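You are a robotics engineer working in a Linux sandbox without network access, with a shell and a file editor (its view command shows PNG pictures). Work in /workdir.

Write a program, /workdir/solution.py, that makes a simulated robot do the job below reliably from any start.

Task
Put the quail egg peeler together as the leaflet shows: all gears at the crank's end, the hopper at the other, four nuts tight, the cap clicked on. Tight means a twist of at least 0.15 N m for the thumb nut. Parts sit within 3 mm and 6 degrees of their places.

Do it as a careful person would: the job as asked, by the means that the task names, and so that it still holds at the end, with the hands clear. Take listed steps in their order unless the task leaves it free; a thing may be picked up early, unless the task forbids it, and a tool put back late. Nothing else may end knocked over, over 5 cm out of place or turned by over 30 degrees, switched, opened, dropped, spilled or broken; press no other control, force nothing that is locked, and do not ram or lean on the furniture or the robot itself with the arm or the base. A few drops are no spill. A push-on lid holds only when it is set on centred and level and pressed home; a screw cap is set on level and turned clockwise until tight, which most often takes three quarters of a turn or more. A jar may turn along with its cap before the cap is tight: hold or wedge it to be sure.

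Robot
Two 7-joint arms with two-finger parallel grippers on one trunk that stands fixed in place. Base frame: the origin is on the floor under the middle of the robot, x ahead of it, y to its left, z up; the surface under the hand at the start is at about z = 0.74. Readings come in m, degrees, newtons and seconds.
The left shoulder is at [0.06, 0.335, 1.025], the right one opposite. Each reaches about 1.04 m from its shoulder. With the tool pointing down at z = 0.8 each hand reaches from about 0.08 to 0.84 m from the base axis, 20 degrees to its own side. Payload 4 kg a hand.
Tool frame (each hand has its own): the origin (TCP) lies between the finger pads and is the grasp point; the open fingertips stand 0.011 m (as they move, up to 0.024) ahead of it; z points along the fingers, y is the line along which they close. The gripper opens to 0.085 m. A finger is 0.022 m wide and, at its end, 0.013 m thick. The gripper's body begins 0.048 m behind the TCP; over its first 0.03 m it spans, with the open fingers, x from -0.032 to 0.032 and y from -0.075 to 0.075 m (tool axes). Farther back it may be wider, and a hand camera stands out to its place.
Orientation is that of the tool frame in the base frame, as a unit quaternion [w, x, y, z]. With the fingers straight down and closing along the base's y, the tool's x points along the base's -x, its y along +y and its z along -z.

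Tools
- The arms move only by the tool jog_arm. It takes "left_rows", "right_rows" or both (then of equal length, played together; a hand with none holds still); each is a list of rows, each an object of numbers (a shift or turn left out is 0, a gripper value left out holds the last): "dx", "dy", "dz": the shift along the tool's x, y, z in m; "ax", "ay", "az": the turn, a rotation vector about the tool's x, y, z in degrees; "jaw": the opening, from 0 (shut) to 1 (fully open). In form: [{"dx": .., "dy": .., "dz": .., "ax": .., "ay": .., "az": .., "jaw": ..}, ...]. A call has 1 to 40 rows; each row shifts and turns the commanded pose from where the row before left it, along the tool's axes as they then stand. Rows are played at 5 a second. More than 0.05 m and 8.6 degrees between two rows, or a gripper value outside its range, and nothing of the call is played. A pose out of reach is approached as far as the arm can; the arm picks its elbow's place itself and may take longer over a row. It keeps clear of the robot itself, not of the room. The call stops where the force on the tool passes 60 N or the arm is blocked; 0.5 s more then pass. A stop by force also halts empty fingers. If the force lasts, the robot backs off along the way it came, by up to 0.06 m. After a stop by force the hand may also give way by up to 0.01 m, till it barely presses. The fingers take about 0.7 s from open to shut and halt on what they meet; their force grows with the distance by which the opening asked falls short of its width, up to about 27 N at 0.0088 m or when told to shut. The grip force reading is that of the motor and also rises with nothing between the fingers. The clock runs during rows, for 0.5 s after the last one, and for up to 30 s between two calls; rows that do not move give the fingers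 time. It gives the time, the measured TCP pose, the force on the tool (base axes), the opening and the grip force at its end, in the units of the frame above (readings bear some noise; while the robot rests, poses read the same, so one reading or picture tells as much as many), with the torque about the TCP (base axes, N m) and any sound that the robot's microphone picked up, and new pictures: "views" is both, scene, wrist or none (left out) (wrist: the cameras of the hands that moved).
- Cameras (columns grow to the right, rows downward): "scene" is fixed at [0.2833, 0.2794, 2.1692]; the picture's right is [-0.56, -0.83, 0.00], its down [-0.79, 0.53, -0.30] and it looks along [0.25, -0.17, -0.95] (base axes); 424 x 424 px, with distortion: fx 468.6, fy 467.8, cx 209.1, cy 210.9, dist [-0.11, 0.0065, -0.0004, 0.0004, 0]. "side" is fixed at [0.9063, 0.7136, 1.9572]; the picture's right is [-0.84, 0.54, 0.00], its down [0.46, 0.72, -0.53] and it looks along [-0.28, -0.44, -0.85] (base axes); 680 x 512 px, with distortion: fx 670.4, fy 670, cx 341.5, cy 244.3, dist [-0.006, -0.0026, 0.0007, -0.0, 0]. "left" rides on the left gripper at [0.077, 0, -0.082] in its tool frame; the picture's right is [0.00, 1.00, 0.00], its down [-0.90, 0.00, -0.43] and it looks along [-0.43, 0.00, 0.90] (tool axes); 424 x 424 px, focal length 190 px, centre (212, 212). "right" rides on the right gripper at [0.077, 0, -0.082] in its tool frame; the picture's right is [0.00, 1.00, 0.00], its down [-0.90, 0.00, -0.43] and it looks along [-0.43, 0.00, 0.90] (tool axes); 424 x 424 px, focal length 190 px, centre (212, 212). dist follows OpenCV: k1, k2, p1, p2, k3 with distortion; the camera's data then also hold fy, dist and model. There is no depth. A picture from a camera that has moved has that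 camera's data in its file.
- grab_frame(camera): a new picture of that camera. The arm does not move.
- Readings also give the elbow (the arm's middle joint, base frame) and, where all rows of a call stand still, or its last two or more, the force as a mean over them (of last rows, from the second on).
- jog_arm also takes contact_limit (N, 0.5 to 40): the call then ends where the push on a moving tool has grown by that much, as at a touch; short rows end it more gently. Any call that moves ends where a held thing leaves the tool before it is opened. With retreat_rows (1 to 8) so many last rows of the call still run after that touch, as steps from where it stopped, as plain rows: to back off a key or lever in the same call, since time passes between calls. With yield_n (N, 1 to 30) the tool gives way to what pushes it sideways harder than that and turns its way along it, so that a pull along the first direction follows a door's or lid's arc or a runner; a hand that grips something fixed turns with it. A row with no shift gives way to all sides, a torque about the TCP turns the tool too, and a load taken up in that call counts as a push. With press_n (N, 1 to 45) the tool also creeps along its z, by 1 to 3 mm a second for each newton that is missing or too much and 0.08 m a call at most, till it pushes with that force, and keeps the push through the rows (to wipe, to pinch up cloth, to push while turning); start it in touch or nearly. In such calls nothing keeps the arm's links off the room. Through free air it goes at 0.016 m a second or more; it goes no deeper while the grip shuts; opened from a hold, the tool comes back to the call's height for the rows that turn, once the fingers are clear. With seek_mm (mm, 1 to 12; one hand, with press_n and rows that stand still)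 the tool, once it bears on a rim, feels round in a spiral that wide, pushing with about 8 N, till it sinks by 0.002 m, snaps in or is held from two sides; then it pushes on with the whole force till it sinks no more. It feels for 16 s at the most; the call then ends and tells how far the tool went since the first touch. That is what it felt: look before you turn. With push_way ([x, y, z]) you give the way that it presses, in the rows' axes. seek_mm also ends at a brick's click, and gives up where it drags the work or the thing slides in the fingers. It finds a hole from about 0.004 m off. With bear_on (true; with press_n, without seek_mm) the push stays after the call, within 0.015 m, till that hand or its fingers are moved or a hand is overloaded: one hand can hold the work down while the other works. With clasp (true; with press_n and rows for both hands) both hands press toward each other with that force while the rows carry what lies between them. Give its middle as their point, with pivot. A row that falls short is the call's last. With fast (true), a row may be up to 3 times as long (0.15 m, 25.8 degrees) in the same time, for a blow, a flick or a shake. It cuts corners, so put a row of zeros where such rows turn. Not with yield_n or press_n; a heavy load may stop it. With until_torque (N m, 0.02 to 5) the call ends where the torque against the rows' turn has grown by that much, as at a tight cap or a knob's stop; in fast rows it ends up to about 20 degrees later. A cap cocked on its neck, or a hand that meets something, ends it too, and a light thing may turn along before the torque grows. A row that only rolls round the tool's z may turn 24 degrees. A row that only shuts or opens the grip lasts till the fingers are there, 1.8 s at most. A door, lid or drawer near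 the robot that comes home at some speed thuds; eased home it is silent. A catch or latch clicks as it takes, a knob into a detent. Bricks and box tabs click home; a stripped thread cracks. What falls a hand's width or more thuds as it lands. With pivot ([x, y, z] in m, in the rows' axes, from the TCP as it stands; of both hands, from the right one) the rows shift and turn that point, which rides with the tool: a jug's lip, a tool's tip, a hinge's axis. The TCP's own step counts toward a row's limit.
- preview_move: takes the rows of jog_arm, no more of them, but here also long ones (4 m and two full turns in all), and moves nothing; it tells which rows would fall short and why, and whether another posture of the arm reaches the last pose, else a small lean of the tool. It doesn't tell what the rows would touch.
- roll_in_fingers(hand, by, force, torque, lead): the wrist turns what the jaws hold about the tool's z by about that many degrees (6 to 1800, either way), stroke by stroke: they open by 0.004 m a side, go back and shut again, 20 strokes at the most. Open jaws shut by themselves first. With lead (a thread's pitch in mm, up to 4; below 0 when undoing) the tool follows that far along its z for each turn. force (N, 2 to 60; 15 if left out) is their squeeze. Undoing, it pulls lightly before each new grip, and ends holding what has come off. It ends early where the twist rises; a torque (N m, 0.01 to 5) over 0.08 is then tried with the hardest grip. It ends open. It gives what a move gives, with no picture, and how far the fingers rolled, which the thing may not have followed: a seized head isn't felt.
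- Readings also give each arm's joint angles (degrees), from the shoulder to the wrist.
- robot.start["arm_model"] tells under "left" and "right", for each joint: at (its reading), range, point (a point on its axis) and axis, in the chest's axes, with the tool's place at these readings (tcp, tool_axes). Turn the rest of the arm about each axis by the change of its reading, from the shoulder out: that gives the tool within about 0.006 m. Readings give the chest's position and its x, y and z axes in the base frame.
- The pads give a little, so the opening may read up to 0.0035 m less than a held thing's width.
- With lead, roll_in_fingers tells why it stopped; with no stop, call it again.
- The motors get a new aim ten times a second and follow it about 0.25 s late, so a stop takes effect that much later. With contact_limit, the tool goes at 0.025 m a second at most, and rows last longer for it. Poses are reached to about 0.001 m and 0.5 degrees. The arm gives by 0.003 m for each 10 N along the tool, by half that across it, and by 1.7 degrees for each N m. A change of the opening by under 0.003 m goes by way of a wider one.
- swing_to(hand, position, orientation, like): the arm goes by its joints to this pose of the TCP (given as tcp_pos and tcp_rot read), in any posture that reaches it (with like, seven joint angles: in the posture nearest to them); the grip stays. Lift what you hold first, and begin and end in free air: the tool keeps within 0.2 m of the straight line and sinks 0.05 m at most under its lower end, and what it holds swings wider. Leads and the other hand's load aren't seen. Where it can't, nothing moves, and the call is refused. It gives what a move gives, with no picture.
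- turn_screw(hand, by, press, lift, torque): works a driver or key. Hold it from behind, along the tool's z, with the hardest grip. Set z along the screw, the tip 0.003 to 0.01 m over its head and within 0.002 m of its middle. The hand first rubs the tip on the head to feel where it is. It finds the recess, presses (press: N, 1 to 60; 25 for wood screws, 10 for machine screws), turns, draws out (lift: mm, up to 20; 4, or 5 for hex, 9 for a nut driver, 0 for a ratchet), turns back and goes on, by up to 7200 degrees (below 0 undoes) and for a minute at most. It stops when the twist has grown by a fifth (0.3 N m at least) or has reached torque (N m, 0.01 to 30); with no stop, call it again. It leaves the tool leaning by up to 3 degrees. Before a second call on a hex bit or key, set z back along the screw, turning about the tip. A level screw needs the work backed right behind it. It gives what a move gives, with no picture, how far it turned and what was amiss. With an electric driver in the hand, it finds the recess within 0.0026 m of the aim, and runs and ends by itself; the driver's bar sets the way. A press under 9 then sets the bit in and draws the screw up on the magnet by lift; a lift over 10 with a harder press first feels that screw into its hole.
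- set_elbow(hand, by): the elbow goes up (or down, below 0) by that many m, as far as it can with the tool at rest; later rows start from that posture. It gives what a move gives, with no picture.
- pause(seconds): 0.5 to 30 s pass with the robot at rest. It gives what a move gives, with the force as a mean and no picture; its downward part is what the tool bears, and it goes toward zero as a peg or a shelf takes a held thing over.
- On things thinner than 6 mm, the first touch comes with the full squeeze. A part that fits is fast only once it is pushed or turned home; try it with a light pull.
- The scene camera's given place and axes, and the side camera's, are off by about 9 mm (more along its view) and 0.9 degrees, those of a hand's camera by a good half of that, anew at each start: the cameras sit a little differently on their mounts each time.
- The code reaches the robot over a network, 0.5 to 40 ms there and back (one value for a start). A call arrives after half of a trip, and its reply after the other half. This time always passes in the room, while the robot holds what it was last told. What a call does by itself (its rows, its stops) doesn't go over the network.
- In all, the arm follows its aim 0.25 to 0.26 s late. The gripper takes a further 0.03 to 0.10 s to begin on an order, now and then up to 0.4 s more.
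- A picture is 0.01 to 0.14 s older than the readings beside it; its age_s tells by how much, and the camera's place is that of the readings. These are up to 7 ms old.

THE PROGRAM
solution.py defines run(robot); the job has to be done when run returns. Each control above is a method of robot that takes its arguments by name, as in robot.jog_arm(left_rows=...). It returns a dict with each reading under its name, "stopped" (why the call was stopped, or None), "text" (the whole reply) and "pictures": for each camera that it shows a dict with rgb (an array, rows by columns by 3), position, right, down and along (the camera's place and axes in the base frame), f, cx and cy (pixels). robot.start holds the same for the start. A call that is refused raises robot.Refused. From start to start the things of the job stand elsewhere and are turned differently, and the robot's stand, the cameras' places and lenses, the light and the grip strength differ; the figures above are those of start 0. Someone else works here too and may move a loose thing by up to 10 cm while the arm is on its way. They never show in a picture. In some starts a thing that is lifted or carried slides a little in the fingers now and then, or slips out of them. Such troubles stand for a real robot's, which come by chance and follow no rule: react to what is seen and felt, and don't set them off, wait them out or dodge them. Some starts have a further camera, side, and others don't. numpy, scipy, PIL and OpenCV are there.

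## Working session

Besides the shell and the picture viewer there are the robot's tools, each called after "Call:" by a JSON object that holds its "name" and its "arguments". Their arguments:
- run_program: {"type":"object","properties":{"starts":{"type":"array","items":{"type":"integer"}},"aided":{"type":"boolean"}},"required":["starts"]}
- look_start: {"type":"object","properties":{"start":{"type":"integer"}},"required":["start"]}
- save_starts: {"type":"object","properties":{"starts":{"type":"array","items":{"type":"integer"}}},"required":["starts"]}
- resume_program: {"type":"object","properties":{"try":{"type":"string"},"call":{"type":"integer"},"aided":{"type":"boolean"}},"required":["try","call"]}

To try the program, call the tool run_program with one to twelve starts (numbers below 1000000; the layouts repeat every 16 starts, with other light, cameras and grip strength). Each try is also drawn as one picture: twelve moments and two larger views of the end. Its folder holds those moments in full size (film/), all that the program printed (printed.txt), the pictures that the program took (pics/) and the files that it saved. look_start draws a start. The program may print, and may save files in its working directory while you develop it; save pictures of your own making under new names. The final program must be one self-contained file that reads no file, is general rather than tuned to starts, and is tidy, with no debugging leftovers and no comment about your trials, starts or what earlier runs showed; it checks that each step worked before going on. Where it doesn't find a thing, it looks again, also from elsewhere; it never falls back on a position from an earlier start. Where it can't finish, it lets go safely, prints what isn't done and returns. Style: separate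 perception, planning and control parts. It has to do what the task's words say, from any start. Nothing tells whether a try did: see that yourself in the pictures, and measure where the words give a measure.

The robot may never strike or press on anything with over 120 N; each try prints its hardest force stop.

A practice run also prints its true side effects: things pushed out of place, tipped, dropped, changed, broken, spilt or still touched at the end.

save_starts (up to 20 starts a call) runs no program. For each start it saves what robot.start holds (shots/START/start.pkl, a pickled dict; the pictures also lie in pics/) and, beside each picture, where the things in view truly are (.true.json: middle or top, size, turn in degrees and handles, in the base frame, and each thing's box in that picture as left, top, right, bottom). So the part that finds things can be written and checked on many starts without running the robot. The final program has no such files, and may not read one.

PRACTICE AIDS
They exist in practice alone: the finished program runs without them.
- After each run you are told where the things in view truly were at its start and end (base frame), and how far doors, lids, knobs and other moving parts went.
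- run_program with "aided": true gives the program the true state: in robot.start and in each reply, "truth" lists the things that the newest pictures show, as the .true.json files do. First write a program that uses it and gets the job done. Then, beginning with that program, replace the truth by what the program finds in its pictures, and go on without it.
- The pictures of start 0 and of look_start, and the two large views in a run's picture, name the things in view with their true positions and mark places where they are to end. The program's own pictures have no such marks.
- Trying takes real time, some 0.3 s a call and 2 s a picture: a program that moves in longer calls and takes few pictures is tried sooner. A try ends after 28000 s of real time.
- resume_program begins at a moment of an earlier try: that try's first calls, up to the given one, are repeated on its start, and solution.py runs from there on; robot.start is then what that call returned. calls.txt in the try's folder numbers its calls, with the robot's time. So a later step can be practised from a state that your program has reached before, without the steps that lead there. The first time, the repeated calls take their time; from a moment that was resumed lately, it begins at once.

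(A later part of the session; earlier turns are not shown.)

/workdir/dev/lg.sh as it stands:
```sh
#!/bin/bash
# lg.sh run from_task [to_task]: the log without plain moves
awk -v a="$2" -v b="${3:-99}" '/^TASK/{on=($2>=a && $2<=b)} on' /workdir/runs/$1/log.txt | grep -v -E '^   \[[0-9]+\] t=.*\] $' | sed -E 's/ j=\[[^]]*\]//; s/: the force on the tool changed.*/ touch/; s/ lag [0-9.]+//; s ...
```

```bash
cd /workdir; sed -n 291,560p src/h_job.py
```

```text
        self.observer.survey()

    def grasp(self, body, plan):
        """Looks at a body from just above its grip and, if the plan still holds, brings the fingers round it."""
        mover, grip, before = self.mover, plan.grip, body.pose @ plan.grip.approach
        mover.use(plan.hand)
        mover.travel(mover.reach.leaned(before @ at(z=-65), before.pos), grip.width + GRIP_PLAY)
        views = [self.observer.look()]
        if body is self.scene.housing:
            if not self.observer.watch_housing(views):
                return False
        elif self.observer.refine(views, body) < CONVINCING:
            raise Setback(f'the {body.kind} is not where it was')
        goal = body.pose @ grip.approach
        shift, turned = goal.gap(before)
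        if shift > 0.008 or turned > 5:
            self.stale |= shift > 0.008 and body.kind in RACKED
            return False
        near = goal @ at(z=-25)
        mover.move(near, length=0.02)
        mover.settle(near, 0.0015)
        if mover.feel(goal, 5) and mover.tool.gap(goal)[0] > 0.003:
            mover.back_off()
            raise Setback(f'the fingers met something before they were round the {body.kind}')
        return True

    def slide_housing(self):
        mover, housing = self.mover, self.scene.housing
        for _ in range(4):
            goal = self.planner.housing_spot()
            plan = goal and self.planner.pull(goal, self.rig.tools(), mover.costs())
            if not plan:
                return
            if self.grasp(housing, plan):
                break
        else:
            raise Setback('the housing is not where it was')
        mover.grip(0)
        hold, end = mover.tool.inv() @ housing.pose, mover.tool.shifted((goal.pos - housing.pose.pos) * [1, 1, 0])
        mover.move(end, length=0.008)
        mover.move(end.shifted((end.pos - mover.tool.pos) * [0.6, 0.6, 0]), length=0.008)  # the arm gives under the drag
        slid = mover.tool @ hold
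        housing.pose = Pose((*slid.pos[:2], housing.pose.pos[2]), turn(Z, heading(slid.rot[:, 0])))
        mover.release(GRIP_PLAY)
        self.observer.watch_housing(self.observer.inspect(mover.hand, housing.pose.pos + Z * 0.04, 0.25))

    def pick(self, part, plan):
        """Takes up a part. Tells whether it was where the plan has it."""
        mover, grip = self.mover, plan.grip
        try:
            if not self.grasp(part, plan):
                return False
        except Setback:
            self.planner.failed.append((plan.hand, part.pose @ grip.approach))
            self.stale |= part.kind in RACKED
            if clearance(part.shape, part.pose, [self.scene.housing]) > 0.001:
                self.forget(part, part.pose(part.shape.middle))
            raise
        skew = part.pose @ grip.approach @ (part.pose @ grip.held).inv()
        mover.grip(0)
        if abs(mover.width - grip.width) > 0.004:
            mover.grip(grip.width + GRIP_PLAY)
            mover.back_off()
            self.forget(part, part.pose.pos)
            raise Setback(f'the fingers did not close on the {part.kind} as planned')
        self.origin = part.pose if clearance(part.shape, part.pose, [self.scene.housing]) > 0.01 else None
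        part.pose = skew @ part.pose
        part.attach(mover.hand, self.rig.tools())
        middle = grip.held.inv()(part.shape.middle)
        part.pose = part.pose.shifted(Y * (middle - part.pose(part.shape.middle))[1])
        mover.load, mover.load_width, mover.hold = part, grip.width, part.pose
        mover.move(mover.tool.shifted(Z * 0.03), length=0.008)
        return True

    def put_down(self, goal=None):
        """Sets the held part down: at a goal, or else upright on a free spot or where it was taken."""
        mover, part = self.mover, self.mover.load
        if not part:
            return
        spots = itertools.islice(self.planner.spots(part, mover.tool.pos), 30)
        for options in itertools.chain([[goal]] if goal else [], spots, [[self.origin]] if self.origin else []):
            for lift in np.outer((0, 0.003, 0.007), Z):  # fingertips that reach below the part meet the ground first
                pose = self.planner.delivery(part, mover.width, [o.shifted(lift) for o in options], 0.02, mover.tool)
                if pose:
                    mover.travel((pose @ part.pose.inv()).shifted(Z * 0.02))
                    mover.feel(mover.tool.shifted(-Z * 0.024), 3, length=0.002)
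                    part.parent, part.pose = None, pose.shifted(-lift)
                    mover.release()
                    return
        raise Setback(f'there is no place to put the {part.kind} down')

    def seat(self, step):
        """A step's place in the housing; the hopper's goes with the hood."""
        if step.kind == 'hopper':
            return self.scene.fitted('hood')[0].pose @ at(z=-RIM) @ step.seat
        return step.seat

    def goals(self, step):
        return variants(step.kind, self.scene.housing.pose @ self.seat(step))

    def catch_up(self, kind):
        """Looks for what has been lost or moved, and makes sure that a loose part of a kind is known."""
        lost, self.lost = self.lost, None
        if (lost and not self.observer.make_out(*lost)) or self.stale:
            self.observer.survey()
            self.stale = False
        if not self.scene.loose(kind):
            self.observer.comb(kind)

    def fetch(self, k):
        """Takes up a part for a step; by way of the table if it has toppled or if no grip suits both ends."""
        step, mover, planner = STEPS[k], self.mover, self.planner
        for _ in range(8):
            self.catch_up(step.kind)
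            goal_sets = [self.goals(s) for s in STEPS[k:] if s.kind == step.kind]
            tools, hands = self.rig.tools(), mover.costs()
            part, plan = planner.assignment(step.kind, goal_sets, step.hover, tools, hands)
            detour = None
            if part.kind in RESTS and tilt_of(part) > (40 if plan else 10):
                detour = planner.righting(part, tools, hands)
            if not plan and not detour:
                detour = planner.relay(part, goal_sets[0], step.hover, tools, hands)
            if not plan and not detour:
                break
            if self.pick(part, detour or plan):
                if not detour:
                    return
                self.put_down(detour.goal)
                self.forget(part, part.pose(part.shape.middle))
        self.stale = True
        self.scene.parts = [p for p in self.scene.parts if p.parent or p.kind != step.kind
                            or clearance(p.shape, p.pose, [self.scene.housing]) < 0.001]
        raise Setback(f'there is no way to take the {step.kind} to its place')

    def aim(self, step):
        """The tool's pose that puts the held part in its seat."""
        mover = self.mover
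        goal = self.planner.delivery(mover.load, mover.width, self.goals(step), step.hover, mover.tool)
        if goal is None:
            self.put_down()
            raise Setback(f'the {step.kind} cannot be fitted as it lies in the fingers')
        return goal @ mover.load.pose.inv()

    def line_up(self, step, heights):
        """Holds the part at some heights over its seat and looks each time. Returns the aim."""
        mover, observer, views = self.mover, self.observer, []
        for height in heights:
            goal = mover.reach.leaned(self.aim(step).shifted(Z * height), longest=0.731)
            if views:
                mover.move(goal, length=0.02)
                mover.settle(goal, 0.002)
            else:
                mover.travel(goal)
            views.append(observer.look())
            if observer.watch_load(views[-1:]) < POSSIBLE:
                self.put_down()
                raise Setback(f'the {step.kind} is not made out in the fingers')
            if not observer.watch_housing(views):
                return self.aim(step)
        for hood in self.scene.fitted('hood') if step.kind == 'hopper' else ():
            refit(views, hood, self.scene.bodies(hood), (1.5, 1, 0.1, 0.05, 0.05, 0.5))
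        return self.aim(step)

    def lower(self, step, goal, height, seek):
        """Lowers the held part from a height over its seat. Tells whether it has gone in."""
        mover, enough = self.mover, goal.pos[2] + STOPS_SHORT.get(step.kind, 0.0025)
        for gap in (0.009, 0.0055, 0.0025):  # each stage makes good what the joints' friction left of the last
            mover.move(goal.shifted(Z * (height + gap)), length=0.005)
        self.rig.heard = ''
        mover.feel(goal.shifted(-Z * 0.003), 3, length=0.0015)
        if enough < mover.tool.pos[2] < goal.pos[2] + step.entry - 0.005 and not self.rig.clicked:
            mover.feel(goal.shifted(-Z * 0.003), 6.5, length=0.0015)
        if seek and mover.tool.pos[2] > enough and not self.rig.clicked:
            mover.seek()
        deep = mover.tool.pos[2] < enough
        return (self.rig.clicked or (deep and mover.click())) if step.kind == 'cap' else deep

    def insert(self, step):
        """Brings the held part into its seat; where it meets a rim, it is lifted and tried a little aside.
        Feeling round comes last for a long part, which it may turn in the fingers."""
        mover, tries = self.mover, 2 if step.kind in BORED else 4
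        high = CEILING - lowest(mover.load.shape, self.scene.housing.pose @ step.seat)
        for first in range(0, 3 * tries, tries):
            aim, height = self.line_up(step, (step.hover,) if first else (high, step.hover)), step.entry
            if mover.tool.gap(aim.shifted(Z * step.hover))[0] > 0.01:
                mover.travel(aim.shifted(Z * step.hover))
            for k in range(first, first + tries):
                aside = turn(Z, 137.5 * k) @ X * 0.6 * MM * math.sqrt(k) * (k > first)
                last = k == first + tries - 1
                if self.lower(step, aim.shifted(aside), height, last or step.kind in BORED):
                    return
                height = min(mover.tool.pos[2] - aim.pos[2], step.entry + 0.004)
                mover.move(mover.tool.shifted(Z * 0.004), length=0.004)
            mover.move(mover.tool.shifted(Z * (aim.pos[2] + step.hover - mover.tool.pos[2])), length=0.01)
        self.put_down()
        raise Setback(f'the {step.kind} does not go into its place')

    def install(self, k):
        step, mover, housing = STEPS[k], self.mover, self.scene.housing
        if not mover.load:
            self.fetch(k)
        part = mover.load
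        self.insert(step)
        held = housing.pose.inv() @ part.place(self.rig.tools())
        if step.kind == 'nut' and held.pos[2] / MM < NUT_START - 1.8:
            self.put_down()
            part.pose = part.pose @ at(z=-4) @ NUT_FLIP
            raise Setback('the nut slides down its stud, so it is upside down')
        seat = min(variants(step.kind, self.seat(step)), key=lambda v: v.gap(held)[1])
        part.parent, part.pose = housing, Pose((*held.pos[:2], seat.pos[2]), seat.rot)
        mover.release(0.005 if step.kind == 'worm' else RELEASE_PLAY)
        if not self.observer.sits(part, seat, *LOOSE_FITS.get(step.kind, (0.0028, 5))):
            part.parent, part.pose = None, part.place()
            raise Setback(f'the {step.kind} does not sit in its place')
        self.done[k] = part

    def come_to_nut(self, nut):
        """Brings open fingers round a nut on its stud, the tool along the stud."""
        mover = self.mover
        centre = nut.place().pos + Z * NUT_GRIP * MM
        mover.use(self.planner.driver(centre, mover.costs()))
        if norm(mover.tool.pos - centre) > 0.005:
            above = mover.reach.pose(centre + Z * 0.035, -Z, np.clip(self.rig.joints(mover.hand)[6], -120, 120))
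            mover.travel(mover.reach.leaned(above, longest=0.729), NUT_OPEN)
            self.observer.nut_height(nut)
            goal = mover.over(nut.place().pos)
            if mover.tool.gap(goal.shifted(Z * 0.035))[0] > 0.02:
                raise Setback('the housing is not where it was')
            mover.feel(goal, 6)

    def spin(self, nut, height):
        """Turns a nut down to a height in mm. Returns the height that is then seen."""
        while nut.pose.pos[2] / MM > height + 0.1:
            degrees = min((nut.pose.pos[2] / MM - height) / NUT_LEAD * 360, STROKE)
            self.mover.stroke(nut.place().pos, degrees)
            nut.pose = nut.pose.shifted(-Z * MM * NUT_LEAD * degrees / 360)
        return self.observer.nut_height(nut)

    def run_down(self, k):
        """Leaves the first nut of a bar just clear of it, since one tight nut alone would tip the bar."""
        self.come_to_nut(self.done[k])
        if self.spin(self.done[k], NUT_SEAT + 1.5) > NUT_SEAT + 2.6:
            raise Setback('the nut has not gone down')

    def tighten(self, k):
        nut = self.done[k]
        self.come_to_nut(nut)
        if nut.pose.pos[2] / MM > NUT_SEAT + 0.9 and self.spin(nut, NUT_SEAT) > NUT_SEAT + 1.5:
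            raise Setback('the nut has not gone down')
        if not any(self.mover.tighten(nut.place().pos) for _ in range(3)):
            raise Setback('the nut does not come tight')
        if abs(self.observer.nut_height(nut) - NUT_SEAT) > 1.8:
            raise Setback('the nut has come tight at the wrong height')

    def review(self):
        """Looks at the finished peeler from three sides."""
        mover, housing = self.mover, self.scene.housing
        views = self.observer.inspect(mover.hand, housing.pose.pos + Z * 0.08, 0.22, ((-110, 10), (0, -10), (110, 10)))
        self.observer.watch_housing(views)
        for k, part in self.done.items():
            if STEPS[k].kind in ('bar', 'nut', 'hood', 'hopper', 'gear', 'crank', 'cap'):
                rating = refit(views, part, self.scene.bodies(part), FITTED, FITTED_WIDE)
                seat = STEPS[k].seat.shifted(Z * MM * (NUT_SEAT - NUT_START) * (part.kind == 'nut'))
                if rating < POSSIBLE or not alike(part.kind, part.pose, seat, 0.003, 6):
                    self.doubts.append(part.kind)


def run(robot):
    Job(robot).run()
```

```bash
cd /workdir; cat dev/harness.py; cat dev/lib.py; cat dev/t25.py
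```

```text
# ---- development harness (not part of the final program) ----
import pickle, time, os, io, traceback
RESUME = None
_log = open('log.txt', 'w', buffering=1); _n = dict(calls=0, pics=0, t=0., task='')
def log(*a): print(*a, file=_log)
def show(p): return f"{np.round(p.pos*1000,1).tolist()} yaw {heading(p.rot[:,0]):.1f} tilt {np.round(rotvec(align(Z,p.rot[:,2]))[:2],1).tolist()}"
class Proxy:
    def __init__(s, r): s.r = r; s.start = r.start; s.Refused = r.Refused; s.truth = r.start.get('truth')
    def __getattr__(s, name):
        def f(**kw):
            try: r = getattr(s.r, name)(**kw)
            except s.r.Refused as e: log('REFUSED', name, e); raise
            _n['calls'] += 1; s.truth = r.get('truth', s.truth)
            if name != 'grab_frame':
                _n['t'] = r['time_s']; h = kw.get('hand') or ('left' if 'left_rows' in kw else 'right'); rows = kw.get(h + '_rows', [])
                extra = [l for l in r['text'].split('\n') if l and not l.startswith(('left', 'right', 'chest', 'time_s', 'truth'))]
                log(f"   [{_n['calls']}] t={r['time_s']:.1f} {name if name != 'jog_arm' else len(rows)} {h[0]} {np.round(np.array(r[h+'_tcp_pos'])*1000,1).tolist()} w={r[h+'_width']*1000:.1f} F={r[h+'_ft_force']} Tz={r[h+'_wrist_torque'][2]} j={np.round(r[h+'_joint angles']).astype(int).tolist()}", ' | '.join(extra)[:300])
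            return r
        return f
_look = Rig.look
def look(self, hand):
    pic = dict(self.robot.grab_frame(camera=hand)['pictures'][hand]); _n['pics'] += 1; name = f"v{_n['pics']:03d}"
    w = {k: self.width(k) for k in HANDS}
    v = View(pic, hand, self.tools(), w, self.mounts); v.name = name
    sc = JOB.scene
    pickle.dump(dict(pic, hand=hand, tools={k: (t.pos, t.rot) for k, t in self.tools().items()}, widths=w, mounts={h: (m.pos, m.rot) for h, m in self.mounts.items()}, truth=self.robot.truth, task=_n['task'],
                     bodies=[(b.kind, b.pose.pos, b.pose.rot, b.parent if not isinstance(b.parent, Body) else 'housing') for b in sc.bodies()]), open(name + '.pkl', 'wb'))
    log(f"   [{_n['calls']}] picture {name} lag {(v.given @ CAMERA.inv()).gap(self.tool(hand))[0]*1000:.1f}")
    return v
Rig.look = look
def true_of(body, tools=None):
    T = JOB.rig.robot.truth or []
    c = body.place(tools or JOB.rig.tools())(body.shape.middle); T = [t for t in T if body.kind in t['name'].split()[-1]]
    if not T: return ''
    t = min(T, key=lambda t: np.linalg.norm(t['centre'] - c)); return f"true-fit {np.round((t['centre'] - c) * 1000, 1).tolist()} yaw {t['yaw']} tilt {t['tilt']}"
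_refit = refit
def refit(views, body, others, *a, **k):
    was = body.pose; t0 = time.time(); r = _refit(views, body, others, *a, **k)
    d = Pose(body.pose(body.shape.middle) - was(body.shape.middle), body.pose.rot @ was.rot.T)
    log(f"  refit {body.kind} {r:.2f} n={support(views, body, others)[1]:.0f} {'in hand' if isinstance(body.parent, str) else show(body.pose)} moved {np.round(d.pos*1000,1).tolist()} {np.round(rotvec(d.rot),1).tolist()} {true_of(body, views[-1].tools)} {time.time()-t0:.1f}s"); return r
_search = search
def search(views, kind, *a, **k):
    t0 = time.time(); r = _search(views, kind, *a, **k); log(f'  search {kind} {time.time()-t0:.0f}s')
    for q, b in r[:(a[2] if len(a) > 2 else 1) + 1]: log(f'     {q:.2f} {show(b.pose)} {true_of(b)}')
    return r
def traced(cls, name, say):
    f = getattr(cls, name)
    def g(self, *a, **k):
        t0 = time.time(); r = f(self, *a, **k); log(f'  {name}', say(self, r, *a), f'{time.time()-t0:.0f}s'); return r
    setattr(cls, name, g)
def plan_text(p): return p and f"{p.hand} cost {p.cost:.1f} grip {np.round(p.grip.held.pos*1000).tolist()} tilt {angle(p.grip.held.rot[:,2], -Z):.0f} skew {p.grip.held.gap(p.grip.approach)[1]:.0f}"
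traced(Planner, 'assignment', lambda s, r, *a: f'{show(r[0].pose)} {plan_text(r[1])}')
traced(Planner, 'righting', lambda s, r, p, *a: f'{show(p.pose)} {plan_text(r)} -> ' + (f'{show(r.goal)} world tilts {angle((p.pose @ r.grip.held).rot[:,2], -Z):.0f} {angle((r.goal @ r.grip.held).rot[:,2], -Z):.0f}' if r else ''))
traced(Planner, 'relay', lambda s, r, p, *a: f'{plan_text(r)} -> {r and show(r.goal)}')
traced(Observer, 'make_out', lambda s, r, k, p, *a: f'{k} near {np.round(p[:2]*1000).tolist()} ' + (f'{show(s.scene.parts[-1].pose)} {true_of(s.scene.parts[-1])}' if r else 'NONE'))
_boss = boss_shows
def boss_shows(*a):
    r = _boss(*a); log(f'  boss {r:.2f}'); return r
traced(Planner, 'pull', lambda s, r, g, *a: f'{show(g)} {plan_text(r)}')
traced(Observer, 'calibrate', lambda s, r, h: f'{h} {show(s.scene.housing.pose)} {[round(float(support([v], s.scene.housing)[0]), 2) for v in r]} mount {np.round(r[0].mounts[h].pos*1000,1)} {np.round(rotvec(r[0].mounts[h].rot),2)}')
traced(Observer, 'survey', lambda s, r, *a: ''.join(f'\n      {b.kind} {show(b.pose)}' for b in s.scene.bodies()))
traced(Observer, 'watch_housing', lambda s, r, v: f'{r} {np.round(support(v, s.scene.housing, s.scene.bodies()), 2)} {show(s.scene.housing.pose)} {true_of(s.scene.housing)}')
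traced(Observer, 'refine', lambda s, r, v, b: f'{b.kind} {r:.2f} {show(b.pose)} {true_of(b)}')
_feel = Mover.feel
def feel(self, goal, *a, **k):
    r = _feel(self, goal, *a, **k); log('  feel:', r, 'off', np.round((self.tool.pos - goal.pos) * 1000, 1).tolist(), show(JOB.scene.housing.pose.inv() @ self.load.place(self.rig.tools())) if self.load else ''); return r
Mover.feel = feel
class Saver(pickle.Pickler):
    def persistent_id(s, o):
        if isinstance(o, Proxy): return ('robot',)
        if isinstance(o, type) and globals().get(o.__name__) is o and o.__name__ != 'Rotation': return ('class', o.__name__)
        if isinstance(o, Shape):
            for k, v in SHAPES.items():
                if v is o: return ('shape', k)
class Loader(pickle.Unpickler):
    def persistent_load(s, i): return s.robot if i[0] == 'robot' else globals()[i[1]] if i[0] == 'class' else SHAPES[i[1]]
_persist = Job.persist; _index = [0]
def persist(self, name, method, arguments):
    i = _index[0]; _index[0] += 1
    if RESUME and i < RESUME[1]: return True
    if STOP is not None and i > STOP: return True
    if name in SKIP: return True
    _n['task'] = f'{i} {name}'; log(f"TASK {i} {name} {arguments} after call {_n['calls']} t={_n['t']:.0f} wall {time.strftime('%H:%M:%S')}")
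    Saver(open(f'state_{i:02d}.pkl', 'wb')).dump(self)
    if DROPPING:
        try: ok = _persist(self, name, method, arguments)
        except Exception: log('PRINT', traceback.format_exc()); ok = False
        if not ok: print('FAILED', name); self.finish(); self.mover.load = None; self.lost = None
        return True
    return i == STOP or _persist(self, name, method, arguments)
DROPPING = False
Job.persist = persist
_print = print
def print(*a, **k):
    _print(*a, **k)
    if 'file' not in k: _print('PRINT', *a, file=_log)
STOP = None
SKIP = ()
DROPS = []
CHANCES = {}
_play = Mover.play
def play(self, rows, **options):
    if self.load and self.load.kind in DROPS and len(rows) > 14 and not options:
        DROPS.remove(self.load.kind); i = int(_rng.integers(6, 12)); log('PRINT test drop', self.load.kind, 'row', i)
        return _play(self, rows[:i] + [dict(rows[i], **jaw(self.width + 0.012)), rows[i + 1], rows[i + 2], jaw(0), STILL, STILL, STILL])
    return _play(self, rows, **options)
Mover.play = play
def run(robot):
    global JOB, _rng, DROPPING
    robot = Proxy(robot); _rng = np.random.default_rng(int(next(iter(robot.start['pictures'].values()))['rgb'].sum()) if robot.start.get('pictures') else 0)
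    DROPS.extend(k.strip() for k, p in CHANCES.items() if _rng.random() < p); DROPPING = bool(CHANCES); log('drops', DROPS)
    if RESUME:
        L = Loader(open(f'/workdir/runs/{RESUME[0]}/state_{RESUME[1]:02d}.pkl', 'rb')); L.robot = robot; JOB = L.load()
        if 'left_tcp_pos' in robot.start: JOB.rig.state = robot.start
        _n['calls'] = RESUME[2]
    else: JOB = Job(robot)
    try: JOB.run()
    except Exception: log(traceback.format_exc()); raise
    log(f"END t={_n['t']:.0f} wall {time.strftime('%H:%M:%S')}")
import glob, pickle, sys, os, time
from PIL import Image, ImageDraw
for f in sorted(glob.glob('/workdir/src/[a-z]_*.py')):
    exec(compile(open(f).read(), f, 'exec'), globals())
def quat(q): return Rotation.from_quat([q[1], q[2], q[3], q[0]]).as_matrix()
CAM_IN_TOOL = Pose([0.077, 0, -0.082], Rotation.from_matrix(np.array([[0, 1, 0], [-0.9025, 0, -0.4306], [-0.4306, 0, 0.9025]]).T).as_matrix())
def oldview(name, mounts):
    run, n = name.split('/'); p = pickle.load(open(glob.glob(f'/workdir/runs/{run}_*/{n}.pkl')[0], 'rb'))
    k = int(n.split('_')[1]); hand = 'left' if (k < 32 if run == '004' else k < 14) else 'right'
    r = p['reply']
    if hand + '_tcp_pos' in r:
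        tools = {hand: Pose(r[hand + '_tcp_pos'], quat(r[hand + '_tcp_rot']))}; w = {hand: max(r[hand + '_width'], 0)}
    else:
        u, _, vt = np.linalg.svd(np.c_[p['right'], p['down'], p['along']])
        tools = {hand: Pose(p['position'], u @ vt) @ CAM_IN_TOOL.inv()}; w = {hand: .085}
    v = View(p, hand, tools, w, mounts); v.name = name; v.rgb = p['rgb']; return v
def draw(view, bodies, others=(), s=4, crop=True, pad=15, edges=True):
    rgb = getattr(view, 'rgb', None)
    if rgb is None: rgb = view.image.clip(0, 255).astype(np.uint8)
    pts = []
    for b in bodies:
        t = Trace(view, b, list(bodies) + list(others))
        if not len(t): continue
        t.search(2); m, w, _ = t.errors(1.0)
        pts += [(p, n, mm, ww, r) for p, n, mm, ww, r in zip(t.pixels, t.normals, m, w, t.rim)]
    x0 = y0 = 0; x1 = y1 = 424
    if crop is True and pts:
        P = np.array([p[0] for p in pts]); x0, y0 = np.maximum(P.min(0) - pad, 0).astype(int); x1, y1 = np.minimum(P.max(0) + pad, 424).astype(int)
    elif isinstance(crop, tuple): x0, y0, x1, y1 = crop
    if s > 20: s = s / max(x1 - x0, y1 - y0)
    im = Image.fromarray(rgb[y0:y1, x0:x1]).resize((int((x1 - x0) * s), int((y1 - y0) * s)), Image.BICUBIC); d = ImageDraw.Draw(im)
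    for p, n, m, w, r in pts if edges else []:
        q = (p - [x0, y0] + .5) * s; t = np.array([n[1], -n[0]]) * max(2, s * .6)
        d.line([tuple(q - t), tuple(q + t)], fill=((255, 0, 255) if r else (0, 90, 255)) if w > .15 else (255, 0, 0))
    d.text((3, 3), getattr(view, 'name', ''), fill=(255, 255, 0))
    return im
def sheet(ims, cols, out='/workdir/v/a.png'):
    rows = [ims[i:i + cols] for i in range(0, len(ims), cols)]
    W = Image.new('RGB', (max(sum(i.width + 3 for i in r) for r in rows), sum(max(i.height for i in r) + 3 for r in rows))); y = 0
    for r in rows:
        x = 0
        for m in r: W.paste(m, (x, y)); x += m.width + 3
        y += max(i.height for i in r) + 3
    W.save(out)
def show(p): return f"{np.round(p.pos*1000,2).tolist()} yaw {heading(p.rot[:,0]):.2f} tilt {np.round(rotvec(align(Z,p.rot[:,2]))[:2],2).tolist()}"
def faces(views, body, others=()):
    """per solid and face: how far the pictures say that it lies farther out (mm)"""
    keys = {}; rows = []
    sh = body.shape
    for v in views:
        t = Trace(v, body, others)
        if not len(t): continue
        t.search(2.5); m, w, local = t.errors(1.0)
        rate = np.c_[t.normals, -(t.normals * local[:, :2]).sum(1) / local[:, 2]] * v.focal / local[:, 2:]
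        g = rate @ v.camera.rot.T @ body.place(v.tools).rot * MM
        for i in range(len(t)):
            k = t.solid[i]; C = sh.corners[k]; lo, hi = C.min(0), C.max(0); mid = (lo + hi) / 2; p = t.points[i]; e = []
            if len(C) == 24:
                a = sh.hulls[k][-2, :3]; ai = int(np.abs(a).argmax()); d = p - mid; d[ai] = 0
                e.append(((k, 'r', round(np.linalg.norm(d) / MM / 2) * 2 if np.linalg.norm(d) < .75 * (hi - lo)[ai - 1] / 2 else 'out'), g[i] @ unit(d)))
                if abs(t.tangents[i] @ a) < .5: s = p[ai] > mid[ai]; e.append(((k, 'xyz'[ai], round((hi if s else lo)[ai] / MM, 1)), g[i, ai]))
            else:
                for ai in range(3):
                    if abs(t.tangents[i, ai]) < .1: s = p[ai] > mid[ai]; e.append(((k, 'xyz'[ai], round((hi if s else lo)[ai] / MM, 1)), g[i, ai]))
            rows.append((e, m[i], w[i]))
            for kk, _ in e: keys.setdefault(kk, len(keys))
    A = np.zeros((len(rows), len(keys)))
    for i, (e, m, w) in enumerate(rows):
        for kk, c in e: A[i, keys[kk]] = c
    b = np.array([r[1] for r in rows]); w = np.array([r[2] for r in rows])
    N = A.T @ (A * w[:, None]) + np.eye(len(keys)) * .1; x = np.linalg.solve(N, A.T @ (w * b)); sd = np.sqrt(np.diag(np.linalg.inv(N)))
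    out = {}
    for kk, j in keys.items():
        if sd[j] < .5: out.setdefault(kk[0], []).append(f"{kk[1]}{kk[2]}:{x[j]:+.2f}")
    for k in sorted(out): print('  ', k, ' '.join(sorted(out[k])))
def names(run, pat): return [f"{run}/{os.path.basename(f)[:-4]}" for f in sorted(glob.glob(f'/workdir/runs/{run}_*/{pat}.pkl'))]
import json
KIND = {'peeler housing': 'housing', 'shell basket': 'basket', 'bearing plate': 'plate', 'clamp bar': 'bar', 'rubber roller': 'roller', 'feed worm': 'worm', 'peeler hood': 'hood', 'egg hopper': 'hopper', 'crown gear': 'gear', 'crank': 'crank', 'thumb nut': 'nut'}
def truth(k):
    seen = []
    for f in sorted(glob.glob(f'/workdir/shots/{k % 16}/pics/*.true.json')):
        t = json.load(open(f)); t = t if isinstance(t, list) else t['things']
        for e in t:
            if e['name'] in KIND and not any(e['name'] == o['name'] and np.allclose(e['centre'], o['centre'], atol=2e-3) for o in seen): seen.append(e)
    out = []
    for e in seen:
        kind = KIND[e['name']]; R = turn(Z, [v for kk, v in e.items() if 'turn' in kk or 'yaw' in kk][0])
        out.append(Body(kind, Pose(np.array(e['centre']) - R @ SHAPES[kind].middle, R)))
    return out
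def loadview(f, mounts):
    p = pickle.load(open(f, 'rb'))
    v = View(p, p['hand'], {h: Pose(*t) for h, t in p['tools'].items()}, p['widths'], mounts); v.rgb = p['rgb']; v.name = '/'.join(f.split('/')[-2:])[:-4]; return v
def loadviews(run, pat, mounts): return [loadview(f, mounts) for f in sorted(glob.glob(f'/workdir/runs/{run}/{pat}.pkl'))]
def load(name):
    """a harness view with the bodies as then believed"""
    f = f'/workdir/runs/{name}.pkl'; p = pickle.load(open(f, 'rb')); v = loadview(f, {h: Pose(*m) for h, m in p['mounts'].items()})
    B = [Body(k, Pose(pos, rot), par) for k, pos, rot, par in p['bodies']]
    for b in B:
        if b.parent == 'housing': b.parent = B[0]
    v.truth = p['truth']; return v, B
def nearest(B, kind, v, point=None):
    point = v.tools[v.hand].pos if point is None else np.array(point)
    return min((b for b in B if b.kind == kind), key=lambda b: np.linalg.norm(b.place(v.tools).pos - point))
# offline test of the righting planner
exec(open('/workdir/dev/lib.py').read())
S=pickle.load(open('/workdir/shots/4/start.pkl','rb'))
chest=Pose(S['chest position'],np.transpose(S['chest axes'])); reach={h:Reach(S['arm_model'][h],chest) for h in HANDS}
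v,B=load(sys.argv[1]); sc=Scene(); sc.housing=B[0]; sc.boards=B[1:3]; sc.parts=[b for b in B[3:] if not b.held]; sc.mark_bench(); sc.rails=Body("rails",B[1].pose if B[1].pose.rot[0,0]>0 else B[1].pose@at(yaw=180)); pl=Planner(sc,reach)
_t=Planner.transfer
def transfer(self,part,goals,hover,tools,hands,grips=None):
    global _LAST
    _LAST=grips,goals; return _t(self,part,goals,hover,tools,hands,grips)
Planner.transfer=transfer; _LAST=None
def why(part):
    if not _LAST: return ''
    G=_LAST[0]; P=[part.pose@g.approach for g in G]; st=np.min([pl._strain(h,np.array([p.pos for p in P]),np.array([p.rot for p in P]),.008) for h in HANDS],0)
    ok=[k for k in np.argsort(st)[:150] if np.isfinite(st[k]) and np.isfinite(crowding(G[k].width+GRIP_PLAY,P[k],sc.standing()))]
    return f' grips {len(G)} reachable {np.isfinite(st).sum()} free {len(ok)} tilts {sorted({round(angle(p.rot[:,2],-Z)) for p in P})} down {np.round(part.pose.rot[:,2],2)}'
rng=np.random.default_rng(int(sys.argv[2]))
for kind in sys.argv[3:] or RESTS:
  for down in RESTS[kind][1:]:
    part=Body(kind,Pose()); poses=next(itertools.islice(pl.spots(part,np.array([rng.uniform(.4,.7),rng.uniform(-.2,.3),0]),down),0,1)); part.pose=poses[rng.integers(len(poses))]; sc.parts.append(part); txt=str(np.round(part.pose.pos[:2]*1000).tolist()); t0=time.time(); _LAST=None
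    while tilt_of(part)>5:
        r=pl.righting(part,v.tools,dict.fromkeys(HANDS,0))
        if not r: txt+=' FAIL'+why(part); break
        txt+=f" [{r.hand[0]} cost {r.cost:.0f} gc {r.grip.cost:.1f} w {r.grip.width*1000:.0f} tilts {angle((part.pose@r.grip.held).rot[:,2],-Z):.0f} {angle((r.goal@r.grip.held).rot[:,2],-Z):.0f} -> {np.round(r.goal.pos[:2]*1000).tolist()} {angle(r.goal.rot[:,2],Z):.0f} z {(lowest(part.shape,r.goal)-TABLE)*1000:.1f}]"; part.pose=r.goal
        d=min([turn(Z,y)@q for q in RESTS[kind][:2] for y in ([heading(-part.pose.rot[2])] if ROUND.get(kind) is Z else (0,180))],key=lambda q:angle(q,-part.pose.rot[2]))
        part.pose=part.pose.turned(align(part.pose.rot@d,-Z),part.pose(part.shape.middle)); part.pose=part.pose.shifted(Z*(TABLE+BOARD*(sc.off_boards(part.pose.pos)<0)-lowest(part.shape,part.pose)))
    sc.parts.remove(part); print(kind,round(angle(down,-Z)),txt,f'{time.time()-t0:.0f}s',flush=True)
```

```bash
cd /workdir; for r in 025_start99 025_start104; do echo == $r; grep -n -E "TASK|While|DROP|drop|Not done" runs/$r/log.txt | cut -c1-170 | head -50; done
```

```text
== 025_start99
1:drops ['basket', 'plate', 'bar', 'nut', 'nut', 'hood', 'crank']
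2:TASK 0 finding the parts () after call 0 t=0 wall 23:33:18
217:TASK 1 bringing the housing within reach () after call 53 t=208 wall 23:44:20
235:TASK 2 fitting the basket (0,) after call 66 t=239 wall 23:44:57
246:PRINT test drop basket row 8
248:PRINT While fitting the basket: the basket has left the fingers.
302:TASK 3 fitting the plate (1,) after call 102 t=318 wall 23:46:58
314:PRINT test drop plate row 9
316:PRINT While fitting the plate: the plate has left the fingers.
381:TASK 4 fitting the plate (2,) after call 139 t=439 wall 23:50:20
385:PRINT While fitting the plate: there is no way to take the plate to its place.
499:PRINT While fitting the plate: there is no way to take the plate to its place.
589:PRINT While fitting the plate: there is no way to take the plate to its place.
710:PRINT While fitting the plate: there is no way to take the plate to its place.
713:TASK 5 fitting the roller (3,) after call 232 t=925 wall 00:06:02
833:PRINT While fitting the roller: the roller does not sit in its place.
933:PRINT While fitting the roller: the roller cannot be fitted as it lies in the fingers.
995:PRINT While fitting the roller: the roller cannot be fitted as it lies in the fingers.
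1057:PRINT While fitting the roller: the roller cannot be fitted as it lies in the fingers.
1060:TASK 6 fitting the roller (4,) after call 434 t=1355 wall 00:17:27
1089:TASK 7 fitting the worm (5,) after call 451 t=1382 wall 00:18:05
1124:PRINT While fitting the worm: the worm does not sit in its place.
1127:PRINT While fitting the worm: there is no way to take the worm to its place.
1265:PRINT While fitting the worm: no worm is seen.
1332:PRINT While fitting the worm: no worm is seen.
1335:TASK 8 fitting the bar (6,) after call 574 t=1794 wall 00:28:17
1346:PRINT test drop bar row 9
1348:PRINT While fitting the bar: the bar has left the fingers.
1391:TASK 9 fitting the bar (7,) after call 605 t=1861 wall 00:29:52
1431:PRINT While fitting the bar: the bar does not sit in its place.
1448:PRINT While fitting the bar: the fingers did not close on the bar as planned.
1656:PRINT While fitting the bar: no bar is seen.
1725:PRINT While fitting the bar: no bar is seen.
1728:TASK 10 fitting the nut (8,) after call 777 t=2406 wall 00:41:03
1740:PRINT test drop nut row 6
1742:PRINT While fitting the nut: the nut has left the fingers.
1822:TASK 12 fitting the nut (9,) after call 814 t=2487 wall 00:42:32
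1851:TASK 16 fitting the nut (10,) after call 831 t=2512 wall 00:43:02
1864:PRINT test drop nut row 10
1866:PRINT While fitting the nut: the nut has left the fingers.
1922:TASK 18 fitting the nut (11,) after call 862 t=2593 wall 00:44:38
1952:TASK 22 fitting the hood (12,) after call 880 t=2618 wall 00:45:03
1964:PRINT test drop hood row 7
1966:PRINT While fitting the hood: the hood has left the fingers.
2018:TASK 23 fitting the hopper (13,) after call 917 t=2711 wall 00:46:40
2024:PRINT While fitting the hopper: the hopper is not where it was.
2090:TASK 24 fitting the gear (14,) after call 948 t=2777 wall 00:47:59
2097:PRINT While fitting the gear: the gear is not where it was.
2405:PRINT While fitting the gear: no gear is seen.
2545:PRINT While fitting the gear: no gear is seen.
== 025_start104
1:drops ['plate', 'worm', 'nut', 'hood', 'hopper', 'cap']
2:TASK 0 finding the parts () after call 0 t=0 wall 23:34:08
172:TASK 1 bringing the housing within reach () after call 41 t=130 wall 23:42:17
190:TASK 2 fitting the basket (0,) after call 54 t=166 wall 23:42:50
220:TASK 3 fitting the plate (1,) after call 72 t=198 wall 23:43:35
232:PRINT test drop plate row 7
234:PRINT While fitting the plate: the plate has left the fingers.
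387:TASK 4 fitting the plate (2,) after call 179 t=431 wall 23:50:30
391:PRINT While fitting the plate: there is no way to take the plate to its place.
480:PRINT While fitting the plate: there is no way to take the plate to its place.
568:PRINT While fitting the plate: there is no way to take the plate to its place.
656:PRINT While fitting the plate: there is no way to take the plate to its place.
659:TASK 5 fitting the roller (3,) after call 255 t=756 wall 00:00:12
773:TASK 6 fitting the roller (4,) after call 298 t=889 wall 00:03:37
809:PRINT While fitting the roller: the roller does not sit in its place.
812:PRINT While fitting the roller: there is no way to take the roller to its place.
869:PRINT While fitting the roller: there is no way to take the roller to its place.
925:PRINT While fitting the roller: there is no way to take the roller to its place.
928:TASK 7 fitting the worm (5,) after call 358 t=1023 wall 00:06:28
993:PRINT test drop worm row 8
995:PRINT While fitting the worm: the worm has left the fingers.
1043:PRINT While fitting the worm: the worm does not sit in its place.
1046:PRINT While fitting the worm: there is no way to take the worm to its place.
1177:PRINT While fitting the worm: no worm is seen.
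1180:TASK 8 fitting the bar (6,) after call 478 t=1373 wall 00:14:36
1193:PRINT While fitting the bar: the bar has left the fingers.
1262:TASK 9 fitting the bar (7,) after call 530 t=1467 wall 00:16:59
1298:PRINT While fitting the bar: the bar does not sit in its place.
1334:TASK 10 fitting the nut (8,) after call 575 t=1532 wall 00:18:23
1345:PRINT test drop nut row 7
1347:PRINT While fitting the nut: the nut has left the fingers.
1431:TASK 12 fitting the nut (9,) after call 611 t=1624 wall 00:20:51
1461:TASK 16 fitting the nut (10,) after call 629 t=1652 wall 00:21:38
1490:TASK 18 fitting the nut (11,) after call 646 t=1679 wall 00:22:20
1505:PRINT While fitting the nut: the nut has left the fingers.
1673:TASK 22 fitting the hood (12,) after call 718 t=1890 wall 00:27:43
1684:PRINT test drop hood row 10
1686:PRINT While fitting the hood: the hood has left the fingers.
1738:TASK 23 fitting the hopper (13,) after call 755 t=1969 wall 00:29:30
1744:PRINT While fitting the hopper: the hopper is not where it was.
1777:PRINT test drop hopper row 10
1779:PRINT While fitting the hopper: the hopper has left the fingers.
1915:TASK 24 fitting the gear (14,) after call 833 t=2197 wall 00:34:50
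1921:PRINT While fitting the gear: the gear is not where it was.
2006:TASK 25 fitting the crank (15,) after call 877 t=2324 wall 00:37:41
2037:TASK 26 fitting the cap (16,) after call 896 t=2359 wall 00:38:29
2069:TASK 27 checking the peeler () after call 916 t=2391 wall 00:39:17
```

```bash
cd /workdir; W=220 dev/lg.sh 025_start99 3 4 | sed -n 1,75p
```

```text
TASK 3 fitting the plate (1,) after call 102 t=318 wall 23:46:58
  assignment [719.1,-130.5,748.0] yaw 90.1 tilt [0,0] right cost 8.3 grip [-27.0,0,67.0] tilt 0 skew 0
   [105] picture v040
  refit plate 0.86 n=98 [719.9,-130.3,748.0] yaw 90.1 tilt [0,0] moved [0.7,0.2,0] [0,0,0] true-fit [0.1,-0.7,0] yaw -90.0 tilt 0
  refine plate 0.86 [719.9,-130.3,748.0] yaw 90.1 tilt [0,0] true-fit [0.1,-0.7,0] yaw -90.0 tilt 0
  feel: False off [-0.3,0,-0.4] 
PRINT test drop plate row 9
   [110] t=339.1 16 r [626.5,-83.8,966.6] w=0.0 F=[-0.7,0.7,0.6] Tz=0.0 heard: thud
PRINT While fitting the plate: the plate has left the fingers.
   [112] picture v041
   [114] picture v042
   [116] picture v043
  search plate
     0.35 [526.4,-225.2,750.0] yaw 87.5 tilt [4.3,4.7] true-fit [190.8,-27.3,-1.8] yaw -90.0 tilt 0
     0.24 [654.6,-27.2,743.6] yaw 179.5 tilt [-2.3,0] true-fit [8.4,1.9,-26.6] yaw -145.0 tilt 94
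  search plate
     0.33 [616.5,-71.4,798.9] yaw 68.4 tilt [-86.4,-2.3] true-fit [47.4,14.5,-50.9] yaw -145.0 tilt 94
     0.30 [526.6,-118.6,799.1] yaw -123.1 tilt [84.4,7.7] true-fit [133.4,127.3,-52.2] yaw -145.0 tilt 94
  search plate
     0.89 [680.6,-50.7,752.3] yaw 34.7 tilt [-76.6,-53.4] true-fit [1.2,-0.4,-0.3] yaw -145.0 tilt 94
     0.52 [329.1,-152.5,755.0] yaw -0.3 tilt [-89.7,0.5] true-fit [333.7,95.5,-5.2] yaw -145.0 tilt 94
  refit plate 0.89 n=372 [680.6,-50.6,752.3] yaw 34.7 tilt [-76.7,-53.5] moved [0,0,0] [-0.1,0,0] true-fit [1.2,-0.4,-0.3] yaw -145.0 tilt 94
  refine plate 0.89 [680.6,-50.6,752.3] yaw 34.7 tilt [-76.7,-53.5] true-fit [1.2,-0.4,-0.3] yaw -145.0 tilt 94
  refit plate 0.53 n=107 [329.1,-152.5,755.0] yaw -0.3 tilt [-89.7,0.5] moved [0.1,0,0] [0,0,0] true-fit [333.7,95.5,-5.2] yaw -145.0 tilt 94
  refine plate 0.50 [327.8,-152.5,754.0] yaw -0.3 tilt [-90.0,0.5] true-fit [335.0,95.5,-4.0] yaw -145.0 tilt 94
   [118] picture v044
   [120] picture v045
   [122] picture v046
  search plate
     0.21 [659.3,-31.5,750.2] yaw -2.1 tilt [-0.3,0] true-fit [3.8,7.3,-33.2] yaw -145.0 tilt 94
     0.19 [633.5,-0.3,744.3] yaw 77.4 tilt [-1.5,-0.4] true-fit [29.8,-24.6,-27.3] yaw -145.0 tilt 94
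  search plate
     0.34 [639.1,-71.6,798.9] yaw -42.6 tilt [-84.7,-40.6] true-fit [38.1,17.9,-46.6] yaw -145.0 tilt 94
     0.22 [617.6,2.2,806.3] yaw 2.3 tilt [78.5,42.6] true-fit [29.7,2.8,-56.7] yaw -145.0 tilt 94
  search plate
     0.87 [680.7,-50.5,752.6] yaw 34.6 tilt [-76.8,-53.3] true-fit [1.1,-0.5,-0.5] yaw -145.0 tilt 94
  refit plate 0.87 n=347 [680.7,-50.5,752.7] yaw 34.6 tilt [-77.0,-53.5] moved [0,0,0] [-0.2,0,0] true-fit [1.1,-0.5,-0.6] yaw -145.0 tilt 94
  refine plate 0.86 [680.7,-50.5,752.7] yaw 34.6 tilt [-77.0,-53.5] true-fit [1.1,-0.5,-0.6] yaw -145.0 tilt 94
  make_out plate near [626.0,-84.0] [680.7,-50.5,752.7] yaw 34.6 tilt [-77.0,-53.5] true-fit [1.1,-0.5,-0.6] yaw -145.0 tilt 94
  assignment [719.2,-254.4,748.0] yaw 90.0 tilt [0,0] right cost 6.1 grip [-27.0,0,67.0] tilt 0 skew 0
   [124] picture v047
  refit plate 0.86 n=98 [719.6,-254.2,748.0] yaw 89.9 tilt [0,0] moved [0.4,0.1,0] [0,0,0] true-fit [0.4,-0.8,0] yaw -90.0 tilt 0
  refine plate 0.86 [719.6,-254.2,748.0] yaw 89.9 tilt [0,0] true-fit [0.4,-0.8,0] yaw -90.0 tilt 0
  feel: False off [-0.2,-1.4,-0.2] 
   [130] picture v048
  refit plate 0.77 n=70 in hand moved [-0.8,-0.4,-0.3] [-0.1,0,-0.1] true-fit [0.6,0,0.2] yaw -179.0 tilt 1
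  watch_housing True [  0.88 436.6 ] [545.2,88.1,739.6] yaw -89.5 tilt [0,0] true-fit [0.7,-0.2,0.4] yaw -90.0 tilt 0
   [132] picture v049
  refit plate 0.78 n=68 in hand moved [-1.4,-0.3,0.2] [-0.1,0,-0.1] true-fit [0.9,-0.6,-0.2] yaw -180.0 tilt 1
  watch_housing True [  0.87 793.2 ] [545.0,88.2,739.5] yaw -89.5 tilt [0,0] true-fit [0.9,-0.2,0.5] yaw -90.0 tilt 0
   [136] t=436.0 31 r [518.8,3.4,816.9] w=11.9 F=[0.1,0,0.9] Tz=-0.01 stopped in row 29 (right hand) touch
  feel: True off [0.1,0.6,3.2] [84.2,0.2,10.2] yaw 90.1 tilt [0.1,0.1]
   [139] picture v050
  watch_housing True [  0.84 499.  ] [544.9,88.0,739.5] yaw -89.5 tilt [0,0] true-fit [0.9,0,0.5] yaw -90.0 tilt 0
  refit plate 0.80 n=98 [85.2,0.3,10.1] yaw 90.0 tilt [0,0.2] moved [1.1,0.1,0.1] [0,0.2,0] true-fit [1.0,0.3,0.3] yaw -180.0 tilt 0
TASK 4 fitting the plate (2,) after call 139 t=439 wall 23:50:20
  assignment [680.7,-50.5,752.7] yaw 34.6 tilt [-77.0,-53.5] None
  righting [680.7,-50.5,752.7] yaw 34.6 tilt [-77.0,-53.5] None -> 
  relay None -> None
PRINT While fitting the plate: there is no way to take the plate to its place.
   [142] picture v051
   [144] picture v052
   [147] picture v053
   [149] picture v054
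  watch_housing True [8.000e-01 2.536e+03] [545.2,87.3,739.8] yaw -89.4 tilt [0,0] true-fit [0.6,0.6,0.2] yaw -90.0 tilt 0
   [151] picture v055
   [153] picture v056
   [156] picture v057
   [158] picture v058
  refit roller 0.78 n=829 [571.9,-192.5,765.6] yaw -90.0 tilt [0,0] moved [0.2,0,-0.4] [0,0,0] true-fit [1.1,-0.5,0.4] yaw -90.0 tilt 11
  refit roller 0.78 n=765 [618.0,-192.4,765.6] yaw -90.1 tilt [0,0] moved [0.2,0,-0.4] [0,0,0] true-fit [1.0,-0.6,0.4] yaw -90.0 tilt 11
  refit hood 0.65 n=731 [662.3,441.7,748.0] yaw 85.4 tilt [0,0] moved [-0.3,0.1,0] [0,0,0] true-fit [0.7,1.3,0] yaw 85.0 tilt 0
  refit worm 0.85 n=673 [663.7,-192.2,766.1] yaw -89.9 tilt [0,0] moved [0,0.2,0.1] [0,0,0.1] true-fit [1.3,-0.8,-0.1] yaw -90.0 tilt 11
  refit bar 0.87 n=443 [526.2,-192.7,756.1] yaw 90.0 tilt [0,0] moved [0.1,0,0.1] [0,0,0.1] true-fit [0.8,-0.3,-0.1] yaw -90.0 tilt 0
  refit bar 0.84 n=482 [482.2,-192.7,756.0] yaw 90.0 tilt [0,0] moved [0.1,0.1,0] [0,0,0.1] true-fit [0.8,-0.3,0] yaw -90.0 tilt 0
```

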